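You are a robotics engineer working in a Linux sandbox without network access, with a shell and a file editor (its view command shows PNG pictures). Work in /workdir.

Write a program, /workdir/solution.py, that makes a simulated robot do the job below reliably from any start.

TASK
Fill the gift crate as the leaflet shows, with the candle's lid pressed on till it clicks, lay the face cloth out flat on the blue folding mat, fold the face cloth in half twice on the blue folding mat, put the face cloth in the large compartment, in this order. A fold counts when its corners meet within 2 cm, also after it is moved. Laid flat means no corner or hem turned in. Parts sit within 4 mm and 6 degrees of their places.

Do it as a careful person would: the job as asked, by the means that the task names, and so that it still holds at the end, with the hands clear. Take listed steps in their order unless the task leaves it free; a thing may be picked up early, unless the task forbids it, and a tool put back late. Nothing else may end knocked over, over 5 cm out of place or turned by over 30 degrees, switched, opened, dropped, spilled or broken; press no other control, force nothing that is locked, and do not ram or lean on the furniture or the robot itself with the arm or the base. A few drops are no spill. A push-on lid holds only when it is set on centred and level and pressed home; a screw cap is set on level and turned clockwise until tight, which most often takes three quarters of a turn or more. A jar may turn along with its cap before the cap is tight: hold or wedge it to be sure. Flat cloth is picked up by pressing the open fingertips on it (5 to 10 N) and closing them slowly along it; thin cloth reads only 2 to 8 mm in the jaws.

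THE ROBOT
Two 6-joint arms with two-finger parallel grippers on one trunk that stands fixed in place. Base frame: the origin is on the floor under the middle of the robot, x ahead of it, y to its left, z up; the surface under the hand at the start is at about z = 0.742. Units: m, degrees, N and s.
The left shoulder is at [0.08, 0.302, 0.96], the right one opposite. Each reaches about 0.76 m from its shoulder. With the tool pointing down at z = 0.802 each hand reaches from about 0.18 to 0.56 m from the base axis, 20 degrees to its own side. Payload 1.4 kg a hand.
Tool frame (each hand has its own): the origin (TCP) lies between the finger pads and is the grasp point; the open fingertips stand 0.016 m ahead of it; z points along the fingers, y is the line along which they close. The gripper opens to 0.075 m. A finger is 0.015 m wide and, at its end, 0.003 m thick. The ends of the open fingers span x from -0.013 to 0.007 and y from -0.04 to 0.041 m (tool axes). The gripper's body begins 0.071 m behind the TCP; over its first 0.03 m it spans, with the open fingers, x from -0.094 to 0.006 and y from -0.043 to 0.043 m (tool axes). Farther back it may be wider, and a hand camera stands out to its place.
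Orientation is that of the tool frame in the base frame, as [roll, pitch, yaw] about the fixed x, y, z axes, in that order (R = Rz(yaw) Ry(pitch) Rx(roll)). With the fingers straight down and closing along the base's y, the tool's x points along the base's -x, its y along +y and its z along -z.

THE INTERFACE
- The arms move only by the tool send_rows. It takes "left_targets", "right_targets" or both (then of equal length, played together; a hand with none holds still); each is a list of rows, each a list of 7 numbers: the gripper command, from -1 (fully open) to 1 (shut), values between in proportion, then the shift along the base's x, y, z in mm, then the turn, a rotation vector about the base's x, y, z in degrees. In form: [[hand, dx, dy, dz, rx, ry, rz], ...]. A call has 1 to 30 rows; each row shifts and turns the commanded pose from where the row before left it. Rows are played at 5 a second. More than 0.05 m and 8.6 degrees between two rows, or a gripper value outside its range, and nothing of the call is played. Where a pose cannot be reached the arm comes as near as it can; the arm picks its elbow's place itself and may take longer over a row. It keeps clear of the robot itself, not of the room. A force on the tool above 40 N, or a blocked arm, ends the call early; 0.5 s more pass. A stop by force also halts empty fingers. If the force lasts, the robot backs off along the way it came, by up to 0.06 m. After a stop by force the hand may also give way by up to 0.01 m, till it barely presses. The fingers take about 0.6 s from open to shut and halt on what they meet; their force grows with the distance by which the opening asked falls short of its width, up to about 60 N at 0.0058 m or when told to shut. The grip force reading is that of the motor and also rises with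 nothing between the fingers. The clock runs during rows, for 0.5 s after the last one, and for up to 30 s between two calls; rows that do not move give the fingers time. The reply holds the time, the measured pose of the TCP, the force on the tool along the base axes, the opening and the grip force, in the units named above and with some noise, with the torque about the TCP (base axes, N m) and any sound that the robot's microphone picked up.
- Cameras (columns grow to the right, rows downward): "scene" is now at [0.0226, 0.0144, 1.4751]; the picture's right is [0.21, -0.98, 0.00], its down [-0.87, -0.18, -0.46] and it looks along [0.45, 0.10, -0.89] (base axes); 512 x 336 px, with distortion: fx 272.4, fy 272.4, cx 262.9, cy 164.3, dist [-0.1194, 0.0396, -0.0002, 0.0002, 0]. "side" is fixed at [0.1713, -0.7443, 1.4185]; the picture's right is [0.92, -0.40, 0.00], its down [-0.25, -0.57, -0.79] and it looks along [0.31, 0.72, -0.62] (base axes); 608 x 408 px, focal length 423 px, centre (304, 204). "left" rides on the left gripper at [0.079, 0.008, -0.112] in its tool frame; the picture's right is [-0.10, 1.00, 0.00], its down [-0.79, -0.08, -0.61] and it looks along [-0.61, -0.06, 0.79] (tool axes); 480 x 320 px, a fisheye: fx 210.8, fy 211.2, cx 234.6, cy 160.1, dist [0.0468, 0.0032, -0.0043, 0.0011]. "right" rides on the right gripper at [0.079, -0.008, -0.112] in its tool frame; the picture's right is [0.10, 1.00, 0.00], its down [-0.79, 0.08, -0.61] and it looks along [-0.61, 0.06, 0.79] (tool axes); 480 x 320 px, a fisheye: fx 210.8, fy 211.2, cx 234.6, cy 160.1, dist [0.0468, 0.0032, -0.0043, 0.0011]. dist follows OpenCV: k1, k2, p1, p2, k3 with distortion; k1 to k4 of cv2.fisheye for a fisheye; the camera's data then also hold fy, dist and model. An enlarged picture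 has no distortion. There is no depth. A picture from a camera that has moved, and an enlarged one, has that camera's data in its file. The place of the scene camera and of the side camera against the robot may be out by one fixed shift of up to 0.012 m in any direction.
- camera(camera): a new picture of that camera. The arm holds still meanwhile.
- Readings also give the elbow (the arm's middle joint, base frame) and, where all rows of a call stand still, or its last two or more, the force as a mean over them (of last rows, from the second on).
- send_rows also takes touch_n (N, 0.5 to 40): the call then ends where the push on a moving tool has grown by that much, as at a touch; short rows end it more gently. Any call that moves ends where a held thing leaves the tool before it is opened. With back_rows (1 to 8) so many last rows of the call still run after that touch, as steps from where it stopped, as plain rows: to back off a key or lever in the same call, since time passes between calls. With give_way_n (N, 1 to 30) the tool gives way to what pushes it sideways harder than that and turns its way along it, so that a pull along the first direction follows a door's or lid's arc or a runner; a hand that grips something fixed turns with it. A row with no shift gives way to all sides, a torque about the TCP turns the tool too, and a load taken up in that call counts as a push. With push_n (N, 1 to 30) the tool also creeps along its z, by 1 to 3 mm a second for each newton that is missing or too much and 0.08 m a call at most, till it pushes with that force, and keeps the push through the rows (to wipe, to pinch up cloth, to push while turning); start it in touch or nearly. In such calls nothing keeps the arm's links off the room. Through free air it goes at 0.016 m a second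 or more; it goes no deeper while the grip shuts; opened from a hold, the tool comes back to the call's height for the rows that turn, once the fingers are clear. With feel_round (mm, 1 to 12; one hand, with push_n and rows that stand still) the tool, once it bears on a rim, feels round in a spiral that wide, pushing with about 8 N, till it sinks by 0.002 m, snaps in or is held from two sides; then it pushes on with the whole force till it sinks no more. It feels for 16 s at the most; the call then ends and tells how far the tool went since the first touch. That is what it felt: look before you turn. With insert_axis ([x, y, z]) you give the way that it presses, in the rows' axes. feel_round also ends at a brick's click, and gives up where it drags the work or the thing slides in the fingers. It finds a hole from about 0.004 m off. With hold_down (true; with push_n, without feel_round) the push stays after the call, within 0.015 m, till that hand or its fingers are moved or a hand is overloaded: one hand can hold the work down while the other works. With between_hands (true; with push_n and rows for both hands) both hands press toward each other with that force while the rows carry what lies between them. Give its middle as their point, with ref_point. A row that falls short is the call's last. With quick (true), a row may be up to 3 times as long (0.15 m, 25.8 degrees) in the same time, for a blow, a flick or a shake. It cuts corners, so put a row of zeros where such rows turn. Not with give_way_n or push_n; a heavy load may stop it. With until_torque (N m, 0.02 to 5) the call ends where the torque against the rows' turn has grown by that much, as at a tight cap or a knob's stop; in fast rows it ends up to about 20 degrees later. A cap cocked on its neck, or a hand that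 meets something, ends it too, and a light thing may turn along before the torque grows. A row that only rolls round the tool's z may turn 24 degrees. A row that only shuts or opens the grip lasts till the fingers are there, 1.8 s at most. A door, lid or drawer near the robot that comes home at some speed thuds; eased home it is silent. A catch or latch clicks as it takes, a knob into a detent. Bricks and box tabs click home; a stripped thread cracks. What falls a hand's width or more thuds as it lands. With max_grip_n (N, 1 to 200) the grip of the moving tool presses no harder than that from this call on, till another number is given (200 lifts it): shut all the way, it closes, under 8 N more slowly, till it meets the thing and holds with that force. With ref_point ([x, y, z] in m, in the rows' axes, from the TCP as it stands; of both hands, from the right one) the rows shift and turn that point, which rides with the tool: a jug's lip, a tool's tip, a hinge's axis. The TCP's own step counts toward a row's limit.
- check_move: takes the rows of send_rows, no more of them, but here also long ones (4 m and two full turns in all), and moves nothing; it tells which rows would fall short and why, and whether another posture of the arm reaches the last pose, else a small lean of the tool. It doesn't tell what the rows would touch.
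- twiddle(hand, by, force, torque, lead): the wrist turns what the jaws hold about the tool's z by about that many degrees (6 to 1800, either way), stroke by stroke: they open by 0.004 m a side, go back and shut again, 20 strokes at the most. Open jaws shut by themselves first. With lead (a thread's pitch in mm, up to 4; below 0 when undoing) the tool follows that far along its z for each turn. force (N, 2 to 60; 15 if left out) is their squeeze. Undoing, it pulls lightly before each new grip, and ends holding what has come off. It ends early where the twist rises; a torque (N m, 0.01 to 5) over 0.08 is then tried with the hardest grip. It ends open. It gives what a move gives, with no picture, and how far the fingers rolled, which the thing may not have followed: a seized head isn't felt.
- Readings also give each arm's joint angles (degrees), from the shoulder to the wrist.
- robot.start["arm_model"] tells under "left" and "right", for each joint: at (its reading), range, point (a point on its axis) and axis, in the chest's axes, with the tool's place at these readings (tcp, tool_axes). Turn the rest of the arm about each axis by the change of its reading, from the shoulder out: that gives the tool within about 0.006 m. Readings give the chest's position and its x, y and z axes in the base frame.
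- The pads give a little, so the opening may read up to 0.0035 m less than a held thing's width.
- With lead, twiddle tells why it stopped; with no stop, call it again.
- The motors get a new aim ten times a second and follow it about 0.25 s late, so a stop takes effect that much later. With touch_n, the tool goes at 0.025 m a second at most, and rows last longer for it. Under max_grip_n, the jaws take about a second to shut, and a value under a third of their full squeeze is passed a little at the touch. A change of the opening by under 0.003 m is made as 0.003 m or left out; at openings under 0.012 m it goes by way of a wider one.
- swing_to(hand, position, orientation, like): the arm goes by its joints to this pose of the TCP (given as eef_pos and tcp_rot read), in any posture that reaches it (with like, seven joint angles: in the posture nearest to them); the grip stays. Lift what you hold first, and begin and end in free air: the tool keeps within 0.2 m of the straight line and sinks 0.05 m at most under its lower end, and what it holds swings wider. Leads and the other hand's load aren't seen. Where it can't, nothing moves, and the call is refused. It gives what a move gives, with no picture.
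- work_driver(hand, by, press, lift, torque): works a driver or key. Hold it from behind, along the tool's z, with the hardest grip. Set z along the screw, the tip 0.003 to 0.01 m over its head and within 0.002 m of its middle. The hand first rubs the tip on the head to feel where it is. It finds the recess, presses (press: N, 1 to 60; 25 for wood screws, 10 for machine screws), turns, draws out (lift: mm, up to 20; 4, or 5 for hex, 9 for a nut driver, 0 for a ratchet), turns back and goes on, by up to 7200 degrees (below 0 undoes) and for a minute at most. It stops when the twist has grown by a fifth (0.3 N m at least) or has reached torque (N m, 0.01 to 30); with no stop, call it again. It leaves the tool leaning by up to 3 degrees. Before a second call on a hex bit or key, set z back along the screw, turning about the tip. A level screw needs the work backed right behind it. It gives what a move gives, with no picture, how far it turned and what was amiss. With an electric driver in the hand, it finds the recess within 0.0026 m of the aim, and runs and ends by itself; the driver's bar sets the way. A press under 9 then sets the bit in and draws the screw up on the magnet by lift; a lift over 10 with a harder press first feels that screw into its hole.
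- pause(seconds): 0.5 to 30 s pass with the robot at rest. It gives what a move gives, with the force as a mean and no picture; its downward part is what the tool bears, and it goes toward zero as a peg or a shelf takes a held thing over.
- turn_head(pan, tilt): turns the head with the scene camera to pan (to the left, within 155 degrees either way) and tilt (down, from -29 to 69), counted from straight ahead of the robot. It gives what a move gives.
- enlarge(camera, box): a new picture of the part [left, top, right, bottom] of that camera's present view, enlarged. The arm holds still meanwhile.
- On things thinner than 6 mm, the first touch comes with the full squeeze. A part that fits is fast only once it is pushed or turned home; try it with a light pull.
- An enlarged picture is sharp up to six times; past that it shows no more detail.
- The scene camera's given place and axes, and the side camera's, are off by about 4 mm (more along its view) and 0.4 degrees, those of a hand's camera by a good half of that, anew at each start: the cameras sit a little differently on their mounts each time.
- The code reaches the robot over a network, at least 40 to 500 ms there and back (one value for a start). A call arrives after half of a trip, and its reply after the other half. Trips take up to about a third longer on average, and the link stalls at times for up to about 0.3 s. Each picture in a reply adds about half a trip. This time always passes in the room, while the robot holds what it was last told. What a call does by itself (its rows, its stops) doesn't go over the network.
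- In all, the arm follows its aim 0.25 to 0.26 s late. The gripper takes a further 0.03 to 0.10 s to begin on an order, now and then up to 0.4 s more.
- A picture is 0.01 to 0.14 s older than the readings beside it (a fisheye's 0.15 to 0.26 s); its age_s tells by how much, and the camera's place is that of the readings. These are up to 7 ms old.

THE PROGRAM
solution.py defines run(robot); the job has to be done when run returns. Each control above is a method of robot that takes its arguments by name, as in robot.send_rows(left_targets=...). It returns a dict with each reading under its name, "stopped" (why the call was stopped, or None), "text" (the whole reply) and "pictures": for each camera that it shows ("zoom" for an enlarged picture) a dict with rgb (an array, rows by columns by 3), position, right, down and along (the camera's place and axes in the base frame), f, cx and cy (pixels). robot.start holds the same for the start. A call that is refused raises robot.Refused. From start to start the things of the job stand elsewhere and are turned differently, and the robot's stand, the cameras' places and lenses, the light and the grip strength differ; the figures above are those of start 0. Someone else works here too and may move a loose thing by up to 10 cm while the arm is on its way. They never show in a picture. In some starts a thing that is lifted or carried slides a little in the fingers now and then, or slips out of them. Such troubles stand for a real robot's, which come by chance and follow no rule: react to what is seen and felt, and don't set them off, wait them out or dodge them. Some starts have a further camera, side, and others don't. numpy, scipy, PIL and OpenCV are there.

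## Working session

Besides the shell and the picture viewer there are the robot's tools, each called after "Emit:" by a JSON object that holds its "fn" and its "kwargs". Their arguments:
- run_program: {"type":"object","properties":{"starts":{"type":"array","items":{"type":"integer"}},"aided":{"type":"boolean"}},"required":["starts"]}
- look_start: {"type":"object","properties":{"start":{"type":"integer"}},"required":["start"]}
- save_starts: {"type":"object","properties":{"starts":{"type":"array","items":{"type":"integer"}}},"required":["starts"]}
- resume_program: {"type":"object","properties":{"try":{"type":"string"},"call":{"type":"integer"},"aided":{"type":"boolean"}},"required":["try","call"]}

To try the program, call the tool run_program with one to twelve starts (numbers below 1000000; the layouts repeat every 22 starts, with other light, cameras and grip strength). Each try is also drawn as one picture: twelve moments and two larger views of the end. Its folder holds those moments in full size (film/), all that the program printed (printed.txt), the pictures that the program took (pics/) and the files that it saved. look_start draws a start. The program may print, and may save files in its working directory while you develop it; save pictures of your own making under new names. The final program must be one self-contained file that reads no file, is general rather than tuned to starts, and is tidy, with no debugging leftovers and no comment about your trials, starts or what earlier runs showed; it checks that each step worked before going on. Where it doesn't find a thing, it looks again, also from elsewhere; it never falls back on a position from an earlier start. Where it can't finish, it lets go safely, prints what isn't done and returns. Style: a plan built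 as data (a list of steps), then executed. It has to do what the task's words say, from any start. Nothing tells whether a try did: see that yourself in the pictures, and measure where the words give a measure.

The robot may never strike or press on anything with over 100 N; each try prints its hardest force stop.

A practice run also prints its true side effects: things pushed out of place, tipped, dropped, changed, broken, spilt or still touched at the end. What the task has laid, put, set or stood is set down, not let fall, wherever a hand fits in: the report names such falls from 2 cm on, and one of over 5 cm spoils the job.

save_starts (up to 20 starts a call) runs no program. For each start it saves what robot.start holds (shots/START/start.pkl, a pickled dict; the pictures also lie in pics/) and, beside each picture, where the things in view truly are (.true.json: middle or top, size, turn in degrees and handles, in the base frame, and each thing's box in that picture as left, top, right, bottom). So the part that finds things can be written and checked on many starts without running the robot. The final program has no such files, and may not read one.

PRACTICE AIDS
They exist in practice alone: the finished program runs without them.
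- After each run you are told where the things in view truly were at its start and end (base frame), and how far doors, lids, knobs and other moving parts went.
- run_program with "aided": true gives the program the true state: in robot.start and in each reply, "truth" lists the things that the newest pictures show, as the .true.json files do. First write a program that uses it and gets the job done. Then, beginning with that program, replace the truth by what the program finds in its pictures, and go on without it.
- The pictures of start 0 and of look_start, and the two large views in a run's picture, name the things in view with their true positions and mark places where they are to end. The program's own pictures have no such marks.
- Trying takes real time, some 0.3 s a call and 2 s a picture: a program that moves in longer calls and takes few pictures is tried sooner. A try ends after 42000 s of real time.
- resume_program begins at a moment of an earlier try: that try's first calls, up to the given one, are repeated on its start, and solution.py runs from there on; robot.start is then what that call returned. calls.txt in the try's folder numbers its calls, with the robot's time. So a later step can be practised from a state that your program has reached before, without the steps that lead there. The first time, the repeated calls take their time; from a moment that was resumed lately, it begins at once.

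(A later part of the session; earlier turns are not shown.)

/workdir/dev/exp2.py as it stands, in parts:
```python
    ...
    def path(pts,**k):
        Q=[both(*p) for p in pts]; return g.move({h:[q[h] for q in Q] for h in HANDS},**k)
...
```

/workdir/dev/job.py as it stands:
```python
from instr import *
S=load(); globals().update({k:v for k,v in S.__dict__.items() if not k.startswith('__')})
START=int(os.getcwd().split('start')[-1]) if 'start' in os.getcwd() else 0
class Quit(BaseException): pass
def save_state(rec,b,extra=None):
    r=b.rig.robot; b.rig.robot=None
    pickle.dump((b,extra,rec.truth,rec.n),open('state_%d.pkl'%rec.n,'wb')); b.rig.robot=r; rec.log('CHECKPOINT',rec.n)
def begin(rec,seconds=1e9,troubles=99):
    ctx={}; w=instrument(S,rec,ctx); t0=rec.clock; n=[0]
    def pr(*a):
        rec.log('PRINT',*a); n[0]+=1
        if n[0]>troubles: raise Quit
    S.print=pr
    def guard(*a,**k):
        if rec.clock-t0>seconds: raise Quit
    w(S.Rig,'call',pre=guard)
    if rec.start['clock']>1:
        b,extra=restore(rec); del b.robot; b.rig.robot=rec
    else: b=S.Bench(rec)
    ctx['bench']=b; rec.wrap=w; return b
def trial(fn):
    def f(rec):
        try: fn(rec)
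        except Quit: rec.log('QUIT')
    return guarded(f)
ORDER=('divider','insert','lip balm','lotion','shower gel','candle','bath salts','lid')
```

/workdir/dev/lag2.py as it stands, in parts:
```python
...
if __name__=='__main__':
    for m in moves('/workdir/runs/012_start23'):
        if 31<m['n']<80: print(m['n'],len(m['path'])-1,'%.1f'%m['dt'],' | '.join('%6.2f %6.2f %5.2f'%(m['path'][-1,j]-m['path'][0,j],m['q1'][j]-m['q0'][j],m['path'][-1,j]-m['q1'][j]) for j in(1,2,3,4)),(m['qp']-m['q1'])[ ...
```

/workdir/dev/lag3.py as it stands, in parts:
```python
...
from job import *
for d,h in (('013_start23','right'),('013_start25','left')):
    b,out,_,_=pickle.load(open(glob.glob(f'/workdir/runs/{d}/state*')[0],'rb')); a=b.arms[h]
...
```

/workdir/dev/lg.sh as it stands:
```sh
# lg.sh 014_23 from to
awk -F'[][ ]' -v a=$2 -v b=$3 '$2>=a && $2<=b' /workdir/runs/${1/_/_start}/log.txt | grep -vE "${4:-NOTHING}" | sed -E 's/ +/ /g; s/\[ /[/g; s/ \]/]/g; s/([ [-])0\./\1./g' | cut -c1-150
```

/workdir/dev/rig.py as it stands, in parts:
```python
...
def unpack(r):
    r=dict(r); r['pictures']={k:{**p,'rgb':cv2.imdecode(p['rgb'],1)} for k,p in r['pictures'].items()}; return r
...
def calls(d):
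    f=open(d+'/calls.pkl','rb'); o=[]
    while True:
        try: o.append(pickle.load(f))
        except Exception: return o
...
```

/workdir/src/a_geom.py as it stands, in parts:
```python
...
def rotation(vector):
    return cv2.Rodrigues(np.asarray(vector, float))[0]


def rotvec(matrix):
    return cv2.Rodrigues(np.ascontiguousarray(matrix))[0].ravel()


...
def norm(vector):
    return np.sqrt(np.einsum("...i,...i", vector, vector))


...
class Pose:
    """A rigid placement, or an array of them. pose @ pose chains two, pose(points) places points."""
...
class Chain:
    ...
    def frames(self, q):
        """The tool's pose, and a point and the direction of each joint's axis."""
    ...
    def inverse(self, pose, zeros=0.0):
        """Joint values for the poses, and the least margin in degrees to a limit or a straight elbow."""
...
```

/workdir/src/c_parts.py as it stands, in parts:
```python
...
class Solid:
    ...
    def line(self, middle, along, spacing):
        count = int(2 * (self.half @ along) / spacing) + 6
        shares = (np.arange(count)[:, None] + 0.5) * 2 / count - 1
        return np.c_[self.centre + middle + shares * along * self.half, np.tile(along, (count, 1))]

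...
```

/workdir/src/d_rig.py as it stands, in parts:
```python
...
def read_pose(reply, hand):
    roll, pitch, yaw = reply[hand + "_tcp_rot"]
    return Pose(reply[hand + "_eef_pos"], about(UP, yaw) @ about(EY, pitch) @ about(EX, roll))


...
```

View /workdir/view/a.png

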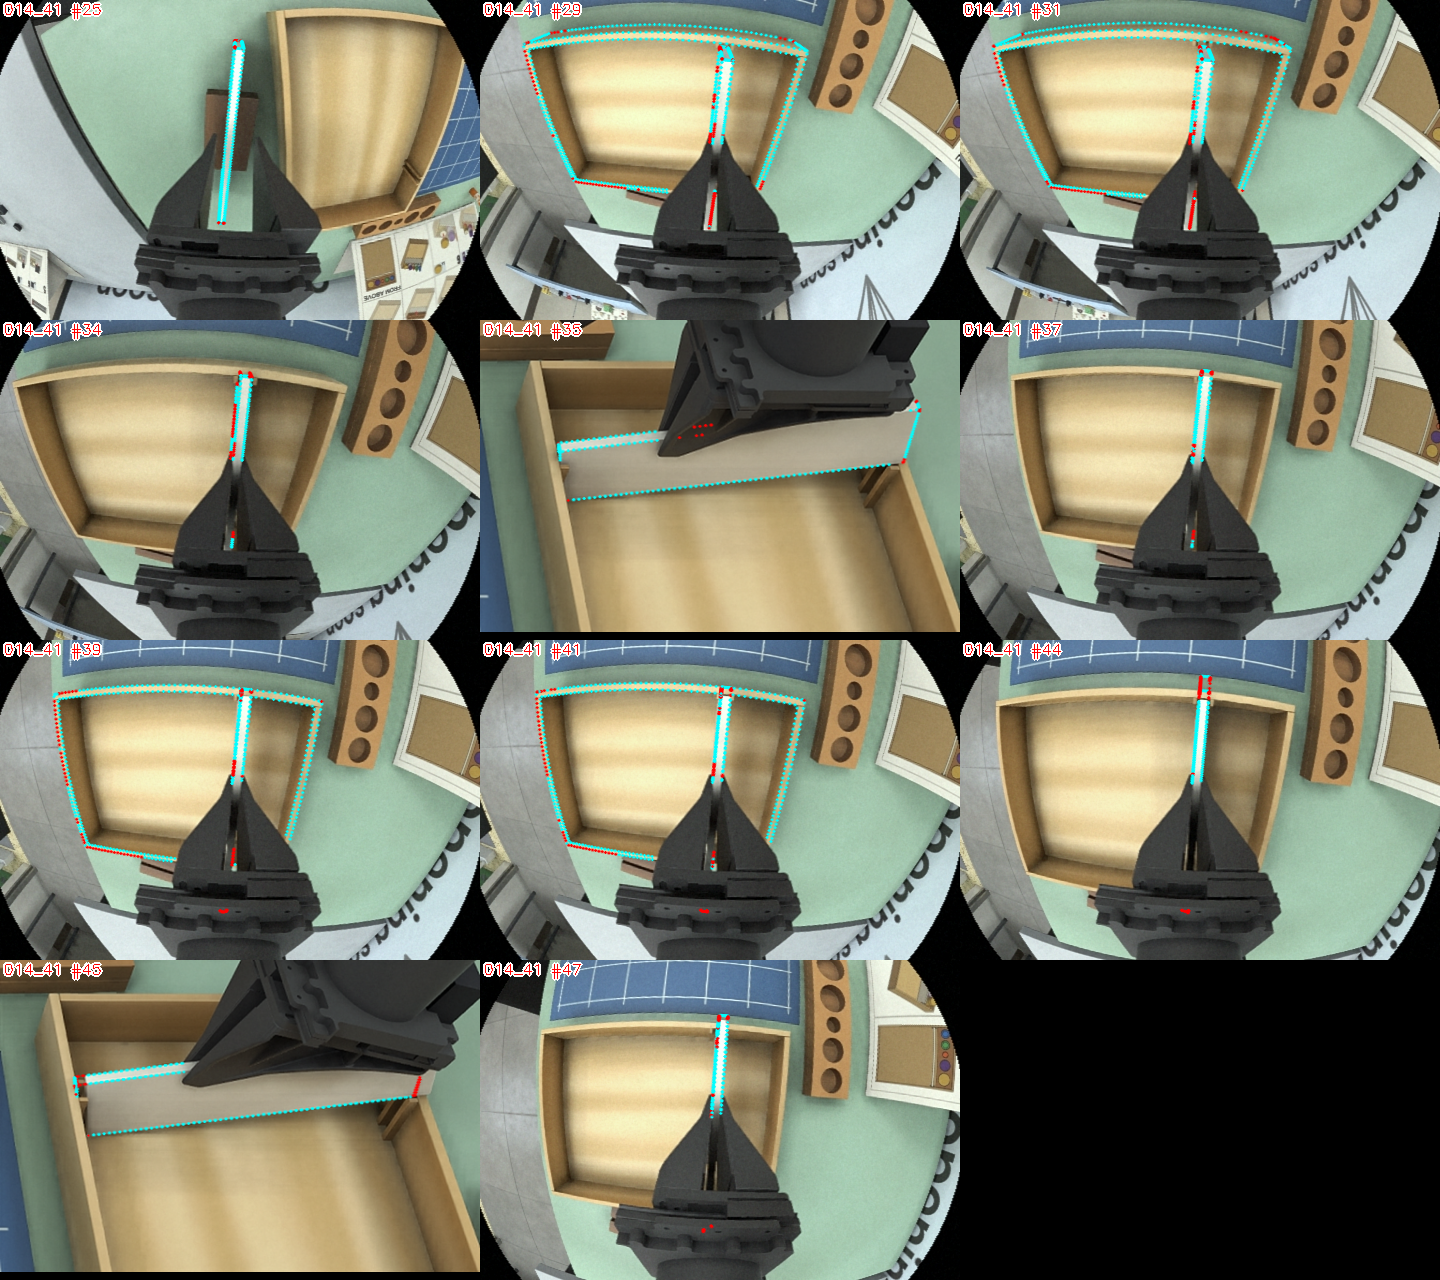

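```bash
cd /workdir; bash dev/lg.sh 014_22 88 136 "XXX" | awk '/track (lip|candle|lotion)/{if(p==$1)next; p=$1} {print}'; echo; bash dev/lg.sh 014_22 219 240 | awk '/track (lip|candle|lotion)/{if(p==$1)next; p=$1} {print}'
```

```text
[88 116s] guide r z .8082 off [. .6 1.9] [. .1 .] F [. 1. 2.] o .0336
[89 117s] grip {'right': (0.0, .0168, 35.5)}
[89 117s] SEAT
[90 120s] travel r [.491 -.218 .855] m 22.8 lag [-.27 -.08 1.26 -1.35 -.47 .27] o .0168
[94 124s] track lip balm q .79 moved [.5 1.1 .8] .8° err [.2 1.2 .3] lean 17.6/18
[94 124s] track insert q .91 moved [.1 1. -.] .7° err [.6 1.4 -1.] yaw .6 lean .2/0
[95 126s] guide r z .8408 off [1.6 .8 3.1] [.1 -.3 .] F [-1. -1. 1.] o .0168
[96 126s] track lip balm q .87 moved [-.2 -.1 .2] .2° err [.9 1.1 .5] lean 17.6/18
[96 126s] track insert q .92 moved [.1 -.5 .] .3° err [.7 .9 -1.] yaw .3 lean .2/0
[97 128s] guide r z .8406 off [1.4 .7 1.9] [.1 -.6 .2] F [-. . 1.] o .0168
[98 128s] track lip balm q .85 moved [-.1 -.1 .2] .2° err [.9 .6 .3] lean 17.6/18
[98 128s] track insert q .91 moved [. -.1 -.] .2° err [.7 .8 -1.] yaw .2 lean .3/0
[99 129s] guide r z .8403 off [-2.3 -.1 .2] [-.3 .4 .2] F [-4. -1. -.] o .0168
[100 129s] track lip balm q .87 moved [-.1 -. .2] .1° err [-.1 .6 .3] lean 18.5/19
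[100 129s] track insert q .93 moved [-.9 -.3 -.3] .1° err [-.2 .5 -1.4] yaw .3 lean .4/0
[101 132s] guide r z .8271 off [-9.6 -1.4 6.] [.1 2.1 -.3] F [-1. . 15.] o .0168
[102 134s] guide r z .8431 off [-1.3 -.6 -1.4] [.1 .2 -.2] F [. -. -2.] o .0168
[103 134s] track lip balm q .73 moved [.2 . -.1] .3° err [-1.1 .1 -.8] lean .7/1
[104 136s] guide r z .8399 off [-1.8 -.6 -1.3] [. .4 .1] F [-2. -. -.] o .0168
[105 136s] track lip balm q .87 moved [-.2 -.1 .5] .3° err [-.4 -.5 .1] lean 18.4/19
[105 136s] track insert q .92 moved [-3.1 -1. .1] .1° err [-.3 .5 -1.2] yaw .2 lean .4/0
[106 139s] guide r z .8270 off [-7.6 -.6 5.9] [. 1.6 -.2] F [-. . 14.] o .0168
[107 140s] guide r z .8430 off [-.2 -1.5 -.3] [.1 -. -.3] F [1. . -2.] o .0168
[108 140s] track lip balm q .79 moved [-.6 -.1 .4] .5° err [-2.1 -1. -.3] lean .3/1
[109 142s] guide r z .8389 off [-1. -.5 -.4] [-.1 .2 .1] F [-2. -1. 1.] o .0168
[110 142s] track lip balm q .85 moved [-. -.1 .1] .3° err [-.9 -.7 .5] lean 18.2/20
[110 142s] track insert q .92 moved [-. -.3 -.1] .1° err [-.4 .2 -1.3] yaw .2 lean .4/0
[111 145s] guide r z .8264 off [-7.3 -.6 6.9] [.2 1.6 -.1] F [-1. -. 13.] o .0168
[112 146s] guide r z .8424 off [-.9 -.2 .3] [.3 .1 -.1] F [. 1. -2.] o .0168
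[113 146s] track lip balm q .76 moved [.2 . -.2] .4° err [-1.7 .2 -.3] lean .7/2
[114 148s] guide r z .8390 off [-1. .3 .1] [-.3 .1 .1] F [-1. -. -.] o .0168
[115 148s] track lip balm q .87 moved [-.2 -.1 .2] .2° err [-1.2 -.2 1.] lean 18.3/20
[115 148s] track insert q .94 moved [.2 -.2 .1] .0° err [-.2 . -1.2] yaw .1 lean .5/0
[116 150s] guide r z .8389 off [-.9 .1 .2] [-.2 -. .] F [-4. -1. -.] o .0168
[117 150s] track lip balm q .86 moved [-.1 . .3] .1° err [-.5 -.4 1.3] lean 18.2/19
[117 150s] track insert q .82 moved [.2 -.2 -.] .1° err [. -.2 -1.2] yaw .2 lean .5/0
[118 153s] guide r z .8263 off [-8.4 -.8 6.6] [-.1 1.5 .] F [-1. -1. 15.] o .0168
[119 154s] guide r z .8423 off [.9 -.6 1.] [.1 -.1 -.2] F [1. . -1.] o .0168
[120 154s] track lip balm q .78 moved [.1 .1 -.2] .2° err [-2.6 -.6 -.5] lean .5/2
[121 156s] guide r z .8388 off [-.9 -. .1] [. .2 -.] F [-3. . 1.] o .0168
[122 156s] track lip balm q .85 moved [. -. .] .2° err [-1.4 -.2 .9] lean 18.6/20
[122 156s] track insert q .92 moved [-.4 -. .1] .0° err [-.4 -.2 -1.1] yaw .1 lean .5/0
[123 160s] guide r z .8265 off [-7.2 .1 6.7] [-.2 1.3 -.1] F [-1. -1. 14.] o .0168
[124 161s] guide r z .8425 off [.2 1. .5] [. -.2 -.1] F [. . -2.] o .0168
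[125 161s] track lip balm q .82 moved [.3 .1 -.3] .4° err [-2.7 -.3 -1.] lean .7/2
[126 163s] guide r z .8393 off [.2 .8 -.] [. -.1 .1] F [-3. -. .] o .0168
[127 163s] track lip balm q .85 moved [-.1 -.1 .2] .1° err [-.5 -1. 1.2] lean 18.2/19
[127 163s] track insert q .93 moved [.7 -.1 -.4] .2° err [.3 -.3 -1.5] yaw .2 lean .7/0
[128 166s] guide r z .8264 off [-3.4 .2 -.1] [.2 .7 -.1] F [4. . -1.] o .0168
[129 167s] guide r z .8189 off [-2.9 -.6 2.3] [-. .2 -.1] F [-1. . 12.] o .0168
[130 167s] track lip balm q .78 moved [.2 .1 -.4] .7° err [-1.9 .4 -1.1] lean 1.5/2
[130 167s] GONE_IN True [.4 -1.1 .4]
[130 167s] LET_GO
[131 168s] grip {'right': (0.0328, .0329, .0)}
[132 169s] guide r z .8498 off [2.3 -.1 .3] [.2 -.7 .] F [-. -. -1.] o .0329
[132 169s] INSPECT
[134 172s] track crate q .90 moved [-.8 -.3 -.] .0° err [.4 -.2 -.6] yaw -.1 lean .0/0
[135 172s] track insert q .93 moved [2.6 .9 .8] 1.5° err [.1 .2 -.7] yaw -.3 lean .5/0
[136 172s] track lip balm q .83 moved [.8 .7 .9] 1.1° err [-.1 1.1 -.2] lean 1.9/0
[136 172s] HOME lip balm [-.2 -2.5 .4] {'centre': [.48, -.224, .792], 'yaw': 113.0, 'tilt': 0, 'foot_top_z': [.758, .826]}
[136 172s] CHECKPOINT 136
[136 172s] PACK lotion
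[136 172s] PICK lotion right hd 40 tilt 50 -> hd 9 tilt 50 tip [5.5 . 70.5] w .018600000000000002 final True

[222 300s] track candle q .77 moved [-1. -.6 1.9] .6° err [.8 -.9 1.8] lean .7/1
[223 302s] guide l z .7769 off [-1.2 -.5 3.] [.2 .4 .1] F [-1. 2. 9.] o .0367
[223 302s] LET_GO
[224 303s] grip {'left': (0.0527, .0528, .1)}
[225 304s] guide l z .8049 off [2.4 -1.8 .3] [-.4 -.5 .2] F [. . -1.] o .0528
[225 304s] PICK candle right hd 50 tilt 15 -> hd -40 tilt 15 tip [-1.1 . 24.] w .038 final True
[226 309s] travel r [.358 .006 .813] m 36.9 lag [-.7 .21 .27 -.62 -.02 -.04] o .0549
[230 313s] track candle q .74 moved [2.9 3.5 .1] .4° err [1.6 1. 2.1] lean .2/0
[231 314s] guide r z .7829 off [.5 1.8 .8] [.2 -.1 .2] F [-. 1. 2.] o .0549
[232 316s] grip {'right': (0.0, .0367, 36.0)}
[232 316s] SEAT
[233 321s] travel r [.489 -.295 .832] m 20.1 lag [-.16 .55 -.84 -.15 .4 .1] o .0367
[237 324s] track candle q .90 moved [.7 .9 1.1] .3° err [.4 .7 .6] lean 18.5/18
[237 324s] track insert q .86 moved [-1.2 .1 .1] .8° err [-.8 .9 -1.5] yaw .3 lean .6/0
[238 326s] guide r z .8179 off [-1.2 -.5 -1.4] [.1 -.1 -.1] F [-2. -. .] o .0367
```

```bash
cd /workdir; cat > dev/kp2.py <<'EOF'
import sys; sys.path.insert(0,'/workdir/dev')
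from job import *
def series(d,h='right'):
    C=calls(d); a=Arm(h,unpack(C[0][2])); cmd=a.reading; o=[]
    for name,k,r in C[1:]:
        if h+'_eef_pos' not in r: continue
        if h+'_targets' in k and (r['stopped'] or 'push_n' in k or 'out of reach' in r['text']): break
        for x in k.get(h+'_targets',[]): cmd=Pose(cmd.p+np.array(x[1:4])/1000,rotation(np.radians(x[4:]))@cmd.R)
        P=read_pose(r,h); q=a.chain.inverse(P)[0]; _,pts,ax=a.chain.frames(q)
        tau=np.cross(ax,P.p-pts)@r[h+'_wrist_force']+ax@r[h+'_wrist_torque']
        o.append((r['n'],name,a.chain.inverse(cmd)[0]-q,tau,P.p,(cmd.p-P.p)*1000,np.degrees(rotvec(cmd.R@P.R.T)),h+'_targets' in k))
    return o
if __name__=='__main__':
  for s in (22,23,25,32,41):
    o=series(f'/workdir/runs/014_start{s}'); L=np.array([x[2] for x in o]); T=np.array([x[3] for x in o])
    print(s,len(o),' '.join('%.1f(r%.2f)'%(-np.polyfit(L[:,j],T[:,j],1)[0],np.corrcoef(L[:,j],T[:,j])[0,1]) for j in range(6)))
  for x in series('/workdir/runs/014_start22'):
    if x[0] in (90,91,92,93,226,227,228,229,233,236) or x[7] and abs(x[4][1]+.5)<.03: print(x[0],x[1],np.degrees(x[2]).round(2),x[3].round(2),x[5].round(1),x[6].round(2))
EOF
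python3 dev/kp2.py
```

```text
22 180 5.1(r-0.07) 53.0(r-0.25) 35.0(r-0.31) -3.0(r0.11) -1.0(r0.07) 1.4(r-0.23)
23 149 6.4(r-0.06) 30.4(r-0.30) 8.3(r-0.13) -3.0(r0.09) 0.9(r-0.07) 1.4(r-0.26)
25 177 30.6(r-0.25) 112.1(r-0.50) 34.2(r-0.34) 1.7(r-0.04) 4.9(r-0.42) 1.5(r-0.17)
32 164 9.9(r-0.11) 22.8(r-0.22) 3.3(r-0.08) 0.7(r-0.03) 1.2(r-0.08) 1.2(r-0.20)
41 177 107.0(r-0.40) 174.8(r-0.67) 18.4(r-0.15) 1.7(r-0.04) 6.6(r-0.58) 2.3(r-0.18)
1 send_rows [-0.38  0.3  -0.41  0.11 -0.95 -2.03] [ 0.    0.22  0.49  0.28 -0.    0.05] [ 1.6 -1.8  0.2] [ 0.33 -0.63  1.75]
20 send_rows [-0.23  0.02 -0.26  0.96 -0.97 -0.97] [-0.19  0.28  0.33  0.02  0.07 -0.01] [-0.9  2.5  0.7] [ 0.94 -0.11  0.92]
40 send_rows [-0.11 -0.38  0.13  0.75 -0.59  0.84] [ 0.15 -0.15 -0.8  -0.65 -0.05 -0.12] [-1.8  4.2  0.8] [ 0.96 -0.11 -0.8 ]
50 send_rows [-0.14 -0.3   0.22  0.24 -0.76 -1.48] [-0.11 -0.19 -0.86 -0.64  0.07 -0.07] [-0.3  1.4  0.3] [ 0.28 -0.34  1.45]
71 send_rows [-0.02 -0.18  0.42  0.33 -0.45 -1.2 ] [ 0.03 -0.3  -0.86 -0.59 -0.02 -0.07] [-1.5  2.3 -1.3] [0.43 0.15 1.24]
90 send_rows [-0.27 -0.08  1.26 -1.35 -0.47  0.27] [ 0.26  0.14  0.53  0.51 -0.08  0.02] [-0.2 -0.6 -4.8] [ 0.52 -0.07 -0.47]
91 pause [-0.27 -0.08  1.26 -1.35 -0.47  0.27] [ 0.58  0.32  0.75  0.64 -0.14 -0.01] [-0.2 -0.6 -4.8] [ 0.52 -0.07 -0.47]
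92 pause [-0.27 -0.09  1.25 -1.33 -0.47  0.27] [-0.06  0.24  0.68  0.62  0.06 -0.02] [-0.2 -0.6 -4.7] [ 0.52 -0.07 -0.47]
93 pause [-0.27 -0.09  1.23 -1.31 -0.47  0.27] [-0.04  0.24  0.71  0.64  0.04 -0.03] [-0.2 -0.6 -4.6] [ 0.52 -0.07 -0.47]
133 send_rows [-0.21 -0.38  0.44  0.69 -0.81 -1.26] [ 0.24 -0.08 -0.56 -0.47 -0.17  0.02] [-2.5  3.5 -0.6] [0.78 0.03 1.19]
145 send_rows [-0.25  0.05  0.13  0.26 -0.6  -0.97] [-0.09  0.08 -0.33 -0.4   0.07  0.01] [-0.9  0.8 -1. ] [ 0.49 -0.06  0.82]
165 send_rows [-0.05  0.23 -0.49  1.77 -0.54 -1.29] [ 0.01  0.35  0.29 -0.06 -0.02 -0.03] [-2.7  3.7  0.5] [1.12 0.76 1.32]
207 send_rows [ 0.14  0.42 -0.4   0.75 -0.53 -0.85] [ 0.09 -0.12 -0.46 -0.33 -0.06 -0.02] [ 0.7  1.8 -0.4] [0.7  0.21 1.07]
226 send_rows [-0.7   0.21  0.27 -0.63 -0.03 -0.04] [-0.07 -0.38 -0.18  0.02  0.01 -0.02] [ 4.2 -3.3 -2.4] [ 0.11 -0.09 -0.65]
227 pause [-0.74  0.2   0.26 -0.6  -0.14 -0.08] [ 0.32 -0.65 -0.16  0.16 -0.14  0.02] [ 4.2 -3.3 -2.3] [ 0.18 -0.02 -0.62]
228 pause [-0.73  0.2   0.22 -0.56 -0.14 -0.07] [-0.18 -0.15  0.21  0.27  0.04 -0.03] [ 4.2 -3.2 -2.1] [ 0.18 -0.02 -0.62]
229 pause [-0.74  0.21  0.19 -0.55 -0.14 -0.08] [ 0.19 -0.21  0.12  0.19 -0.08 -0.03] [ 4.3 -3.2 -2.1] [ 0.18 -0.02 -0.62]
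233 send_rows [-0.16  0.55 -0.83 -0.16  0.39  0.09] [ 0.03 -0.28 -0.49 -0.37 -0.03  0.01] [ 3.7 -2.4 -1.1] [-0.4  -0.47 -0.25]
236 pause [-0.19  0.49 -0.75 -0.25  0.32  0.06] [ 0.02  0.18 -0.13 -0.25 -0.01  0.01] [ 3.8 -2.4 -1. ] [-0.32 -0.53 -0.24]
```

```bash
cd /workdir; cat > /tmp/p.py <<'EOF'
import sys; sys.path.insert(0,'/workdir/dev')
from kp2 import *
W,H=1400,150; ims=[]
for d,h in (('014_start22','right'),('014_start22','left'),('014_start25','right'),('012_start25','right'),('012_start23','right'),('013_start23','right')):
    o=series('/workdir/runs/'+d,h); im=np.full((H,W,3),255,np.uint8); N=max(x[0] for x in o)
    cv2.line(im,(0,H//2),(W,H//2),(200,200,200)); cv2.line(im,(0,0),(W,0),(0,0,0)); prev=None
    for x in o:
        u=int(x[0]/N*(W-10)); v=int(H/2-np.degrees(x[2][0])*90); mv=0 if prev is None else norm(x[4]-prev[0])
        if prev: cv2.line(im,prev[1],(u,v),(150,150,150))
        cv2.circle(im,(u,v),3 if x[7] else 1,(255,0,0) if mv>.05 else (0,0,255),-1); prev=(x[4],(u,v))
    for n in range(0,N,20): cv2.putText(im,str(n),(int(n/N*(W-10)),H-3),0,.35,(0,0,0))
    cv2.putText(im,d+h,(5,12),0,.4,(0,0,0)); ims.append(im)
cv2.imwrite('/workdir/view/a.png',np.vstack(ims)[...,::-1])
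EOF
python3 /tmp/p.py
```

```text
(no output)
```

View /workdir/view/a.png

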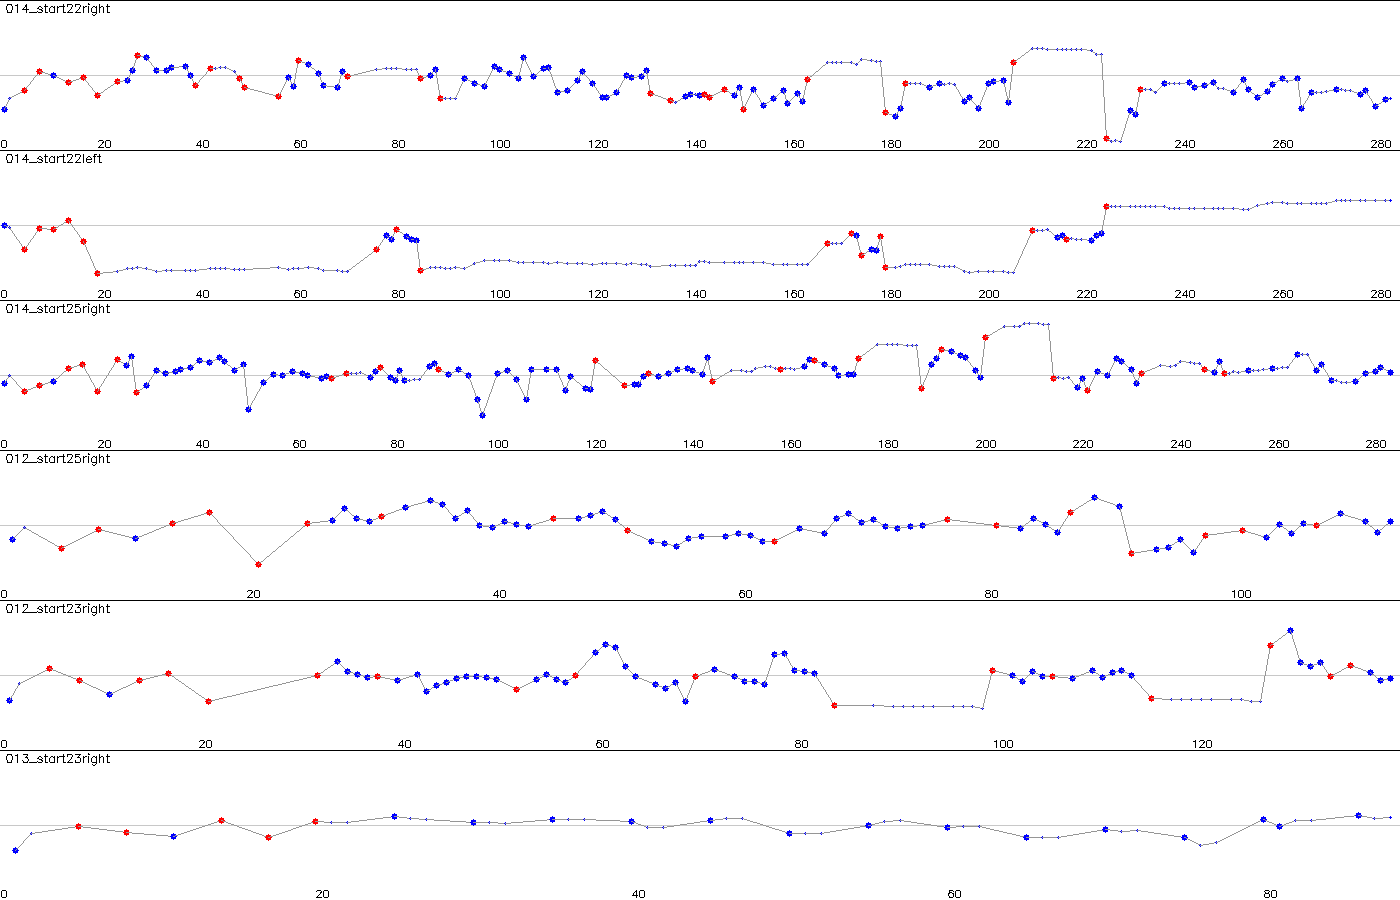

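```bash
cd /workdir; cat > /tmp/p.py <<'EOF'
import sys; sys.path.insert(0,'/workdir/dev')
from kp2 import *
A=[]
for d in glob.glob('/workdir/runs/014_*'): A+=[x for x in series(d) if x[7]]
L=np.degrees([x[2] for x in A]); T=-np.array([x[3] for x in A]); ims=[]
for j,(lx,ty) in enumerate(((2,3),(4,10),(6,10),(6,3),(4,1),(4,.5))):
    im=np.full((300,400,3),255,np.uint8); cv2.line(im,(200,0),(200,300),(0,0,0)); cv2.line(im,(0,150),(400,150),(0,0,0)); cv2.rectangle(im,(0,0),(399,299),(150,150,150))
    for kp in (10,40,80,160,320): cv2.line(im,(0,int(150+kp*np.radians(lx)/ty*150)),(400,int(150-kp*np.radians(lx)/ty*150)),(150,255,150))
    for l,t in zip(L[:,j],T[:,j]): cv2.circle(im,(int(200+l/lx*200),int(150-t/ty*150)),1,(0,0,255),-1)
    cv2.putText(im,f'J{j+1} +-{lx}deg +-{ty}Nm',(5,12),0,.4,(0,0,0)); ims.append(im)
cv2.imwrite('/workdir/view/a.png',np.vstack([np.hstack(ims[:3]),np.hstack(ims[3:])]))
EOF
python3 /tmp/p.py; for s in 22 23 25 27 32; do awk -v s=$s '/PICK.*final True/{if(p)print s,p,n; p=$4" "$5" "$(NF-11)" "$(NF-10)" "$(NF-9)" "$(NF-8); sub(/.*PICK /,""); sub(/right.*->/,""); sub(/ w .*/,""); p=$0; n=0} /guide r/{if($0~/[ \[](1[0-9]|2[0-9]|[89])\.\] o/) n++} END{print s,p,n}' runs/014_start$s/log.txt; done
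```

```text
22 divider  hd 91 tilt -0 tip [-39.   0.  34.] 0
22 insert  hd 1 tilt 15 tip [-8.  -1.1 16. ] 0
22 insert  hd 1 tilt 10 tip [-8.  -2.1 16. ] 0
22 lip balm  hd 11 tilt 20 tip [-0.2  0.  50. ] 6
22 lotion  hd 9 tilt 50 tip [ 5.5  0.  70.5] 0
22 lotion  hd 9 tilt 55 tip [ 6.5  0.  70.5] 1
22 shower gel  hd 10 tilt 24 tip [ 0.8  0.  70.5] 1
22 candle  hd -40 tilt 15 tip [-1.1  0.  24. ] 5
23 divider  hd -90 tilt 10 tip [-37.1   0.   34. ] 1
23 insert  hd -0 tilt 15 tip [-8.  -1.1 16. ] 1
23 lip balm  hd -9 tilt 39 tip [ 3.6  0.  50. ] 1
23 lotion  hd 0 tilt 69 tip [ 9.3  0.  70.5] 0
23 shower gel  hd -10 tilt 44 tip [ 4.6  0.  70.5] 1
23 candle  hd -11 tilt 50 tip [ 5.5  0.  28. ] 0
23 candle  hd -20 tilt 39 tip [ 3.6  0.  28. ] 0
25 divider  hd 91 tilt -0 tip [-39.   0.  34.] 4
25 insert  hd 0 tilt 10 tip [-8.  -2.1 16. ] 3
25 lip balm  hd 11 tilt 55 tip [ 6.5  0.  50. ] 0
25 lotion  hd 21 tilt 39 tip [ 3.6  0.  70.5] 1
25 shower gel  hd 10 tilt 39 tip [ 3.6  0.  70.5] 1
25 candle  hd -10 tilt 24 tip [ 0.8  0.  24. ] 0
25 bath salts  hd 50 tilt 34 tip [ 2.7  0.  47. ] 0
27 divider  hd -90 tilt 0 tip [-39.   0.  34.] 0
27 insert  hd -0 tilt 10 tip [-8.  -2.1 16. ] 3
27 insert  hd -0 tilt 10 tip [-8.  -2.1 16. ] 0
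27 lip balm  hd -10 tilt 40 tip [ 3.6  0.  50. ] 0
32 divider  hd -90 tilt 0 tip [-39.   0.  34.] 2
32 insert  hd 0 tilt 15 tip [-8.  -1.1 16. ] 0
32 lip balm  hd 0 tilt 60 tip [ 7.4  0.  50. ] 0
32 lotion  hd 0 tilt 45 tip [ 4.6  0.  70.5] 0
32 lotion  hd 0 tilt 45 tip [ 4.6  0.  70.5] 1
32 shower gel  hd 9 tilt 70 tip [ 9.3  0.  70.5] 0
32 candle  hd -11 tilt 50 tip [ 5.5  0.  28. ] 0
32 candle  hd -11 tilt 50 tip [ 5.5  0.  28. ] 0
```

View /workdir/view/a.png

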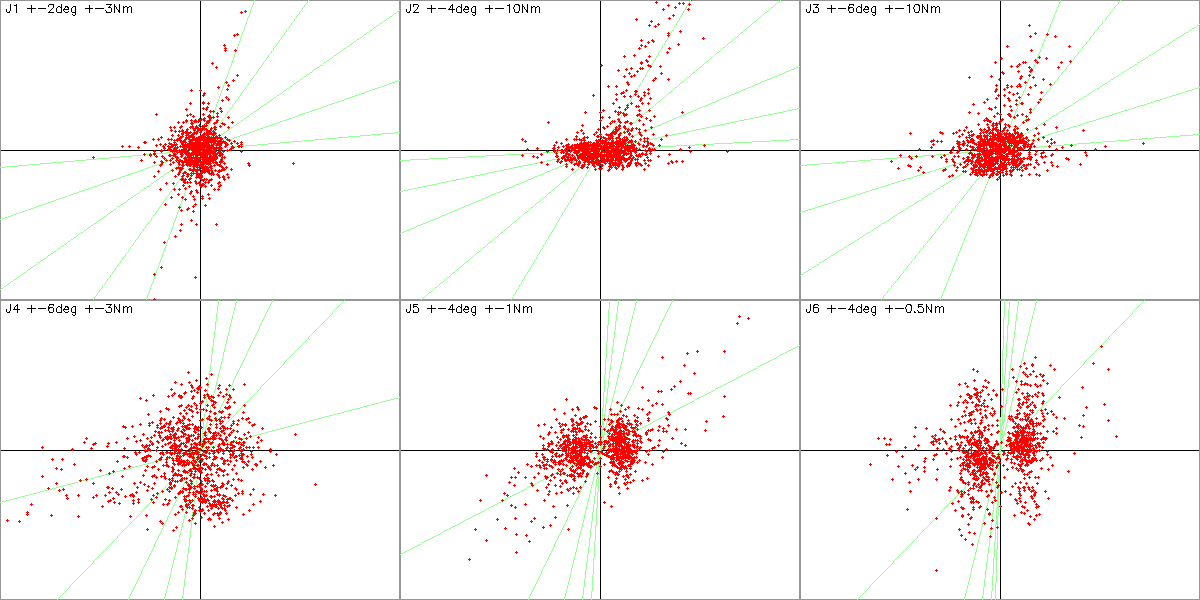

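```bash
cd /workdir
for a in "014_23 20 23" "014_23 206 213" "014_32 184 187" "014_32 243 244" "014_32 78 81" "014_22 138 141" "014_25 234 237"; do bash dev/lg.sh $a "spot (lo|li|ba|sh|ca|in)" | awk '/track (lip|candle|lotion)/{if(p==$1)next; p=$1} {print}'; echo; done; python3 dev/tr.py 3 1 014_23:207,213 014_25:237 014_32:187,244,254
```

```text
[23 24s] spot crate False q .66 err [.4 22.7 -.8] yaw .1 lean .0/0
[23 24s] spot crate False q .86 err [.6 .1 -.7] yaw .0 lean .0/0
[23 24s] spot divider False q .77 err [314. 663.5 -.] yaw 24.3 lean .0/0
[23 24s] spot divider False q .67 err [287.7 661. .1] yaw 24.4 lean .0/0
[23 24s] spot divider False q .74 err [.7 .2 -.4] yaw -.5 lean .0/0
[23 24s] PACK divider
[23 24s] PRINT divider: there is no way to take the divider as it lies
[23 24s] FREE_HANDS

[206 284s] guide r z .7959 off [3.1 .4 5.] [-.4 -1. .1] F [-1. . 4.] o .0369
[207 284s] track candle q .65 moved [.6 1.2 1.7] .7° err [.5 .9 1.8] lean 1.6/3
[207 284s] GONE_IN True [-.9 2.1 -6.7]
[207 284s] LET_GO
[208 286s] grip {'right': (0.0529, .0528, .1)}
[209 287s] guide r z .8101 off [1.2 -.1 .9] [-.2 -.4 -.] F [-1. . -1.] o .0528
[209 287s] INSPECT
[211 290s] track crate q .82 moved [-. -. .] .0° err [.5 -.6 -.8] yaw .4 lean .0/0
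[212 290s] track insert q .71 moved [2.8 2.6 .4] .8° err [-.8 .8 .8] yaw -.5 lean 1.0/0
[213 290s] track candle q .46 moved [2. 1.1 1.] 1.8° err [-. . -10.1] lean 2.7/3
[213 290s] PRINT candle: the candle is not seen in its place
[213 290s] FREE_HANDS

[185 250s] track crate q .89 moved [.1 -.2 -.] .0° err [. .3 -.8] yaw .1 lean .0/0
[186 250s] track insert q .80 moved [-5.2 -.6 -2.1] .6° err [.9 -.2 -1.9] yaw -.1 lean .2/0
[187 250s] track lotion q .42 moved [-4.9 -4. .1] .7° err [5.3 -2.6 2.1] lean 2.5/0
[187 250s] PRINT lotion: the lotion is not seen in its place
[187 250s] FREE_HANDS

[244 324s] track candle q .43 moved [-.1 2. -2.9] .3° err [.6 1.9 -3.4] lean .3/0
[244 324s] PRINT candle: the candle is no longer where it was
[244 324s] FREE_HANDS

[79 103s] track insert q .88 moved [-1.4 -2.5 2.] .5° err [-.1 -2.1 .3] yaw .1 lean .3/0
[80 105s] guide r z .7656 off [1.4 1.3 1.6] [.2 -.1 -.] F [. -. 1.] o .0697
[81 106s] guide r z .7656 off [6.2 .8 6.4] [-. -1.1 .1] F [-2. -1. 1.] o .0697
[81 106s] PRINT insert: the hand did not get to the insert
[81 106s] FREE_HANDS

[139 181s] track lotion q .50 moved [6.2 2.3 .5] .5° err [6.5 2.8 .4] lean .5/0
[140 183s] guide r z .8225 off [-1.1 -.1 -2.1] [-.3 .3 -.2] F [1. 2. .] o .0329
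[141 184s] grip {'right': (0.0, .0269, 36.2)}
[141 184s] PRINT lotion: the jaws did not close on the lotion
[141 184s] FREE_HANDS

[235 314s] track crate q .79 moved [. . -.] .0° err [. .7 -.7] yaw -.0 lean .0/0
[236 314s] track insert q .80 moved [-.8 .9 1.7] .7° err [-.9 1.6 1.1] yaw -.5 lean .8/0
[237 314s] track candle q .92 moved [1.5 .9 .8] 1.3° err [.8 -.4 -.2] lean 6.3/6
[237 314s] HOME candle [.6 .9 .8] {'centre': [.534, -.25, .782], 'yaw': -145.0, 'tilt': 6, 'foot_top_z': [.758, .807]}
[237 314s] CHECKPOINT 237
[237 314s] PACK bath salts
[237 314s] PICK bath salts left hd 30 tilt 15 -> hd -40 tilt 15 tip [-1.1 . 47.] w .034 final False

6
```

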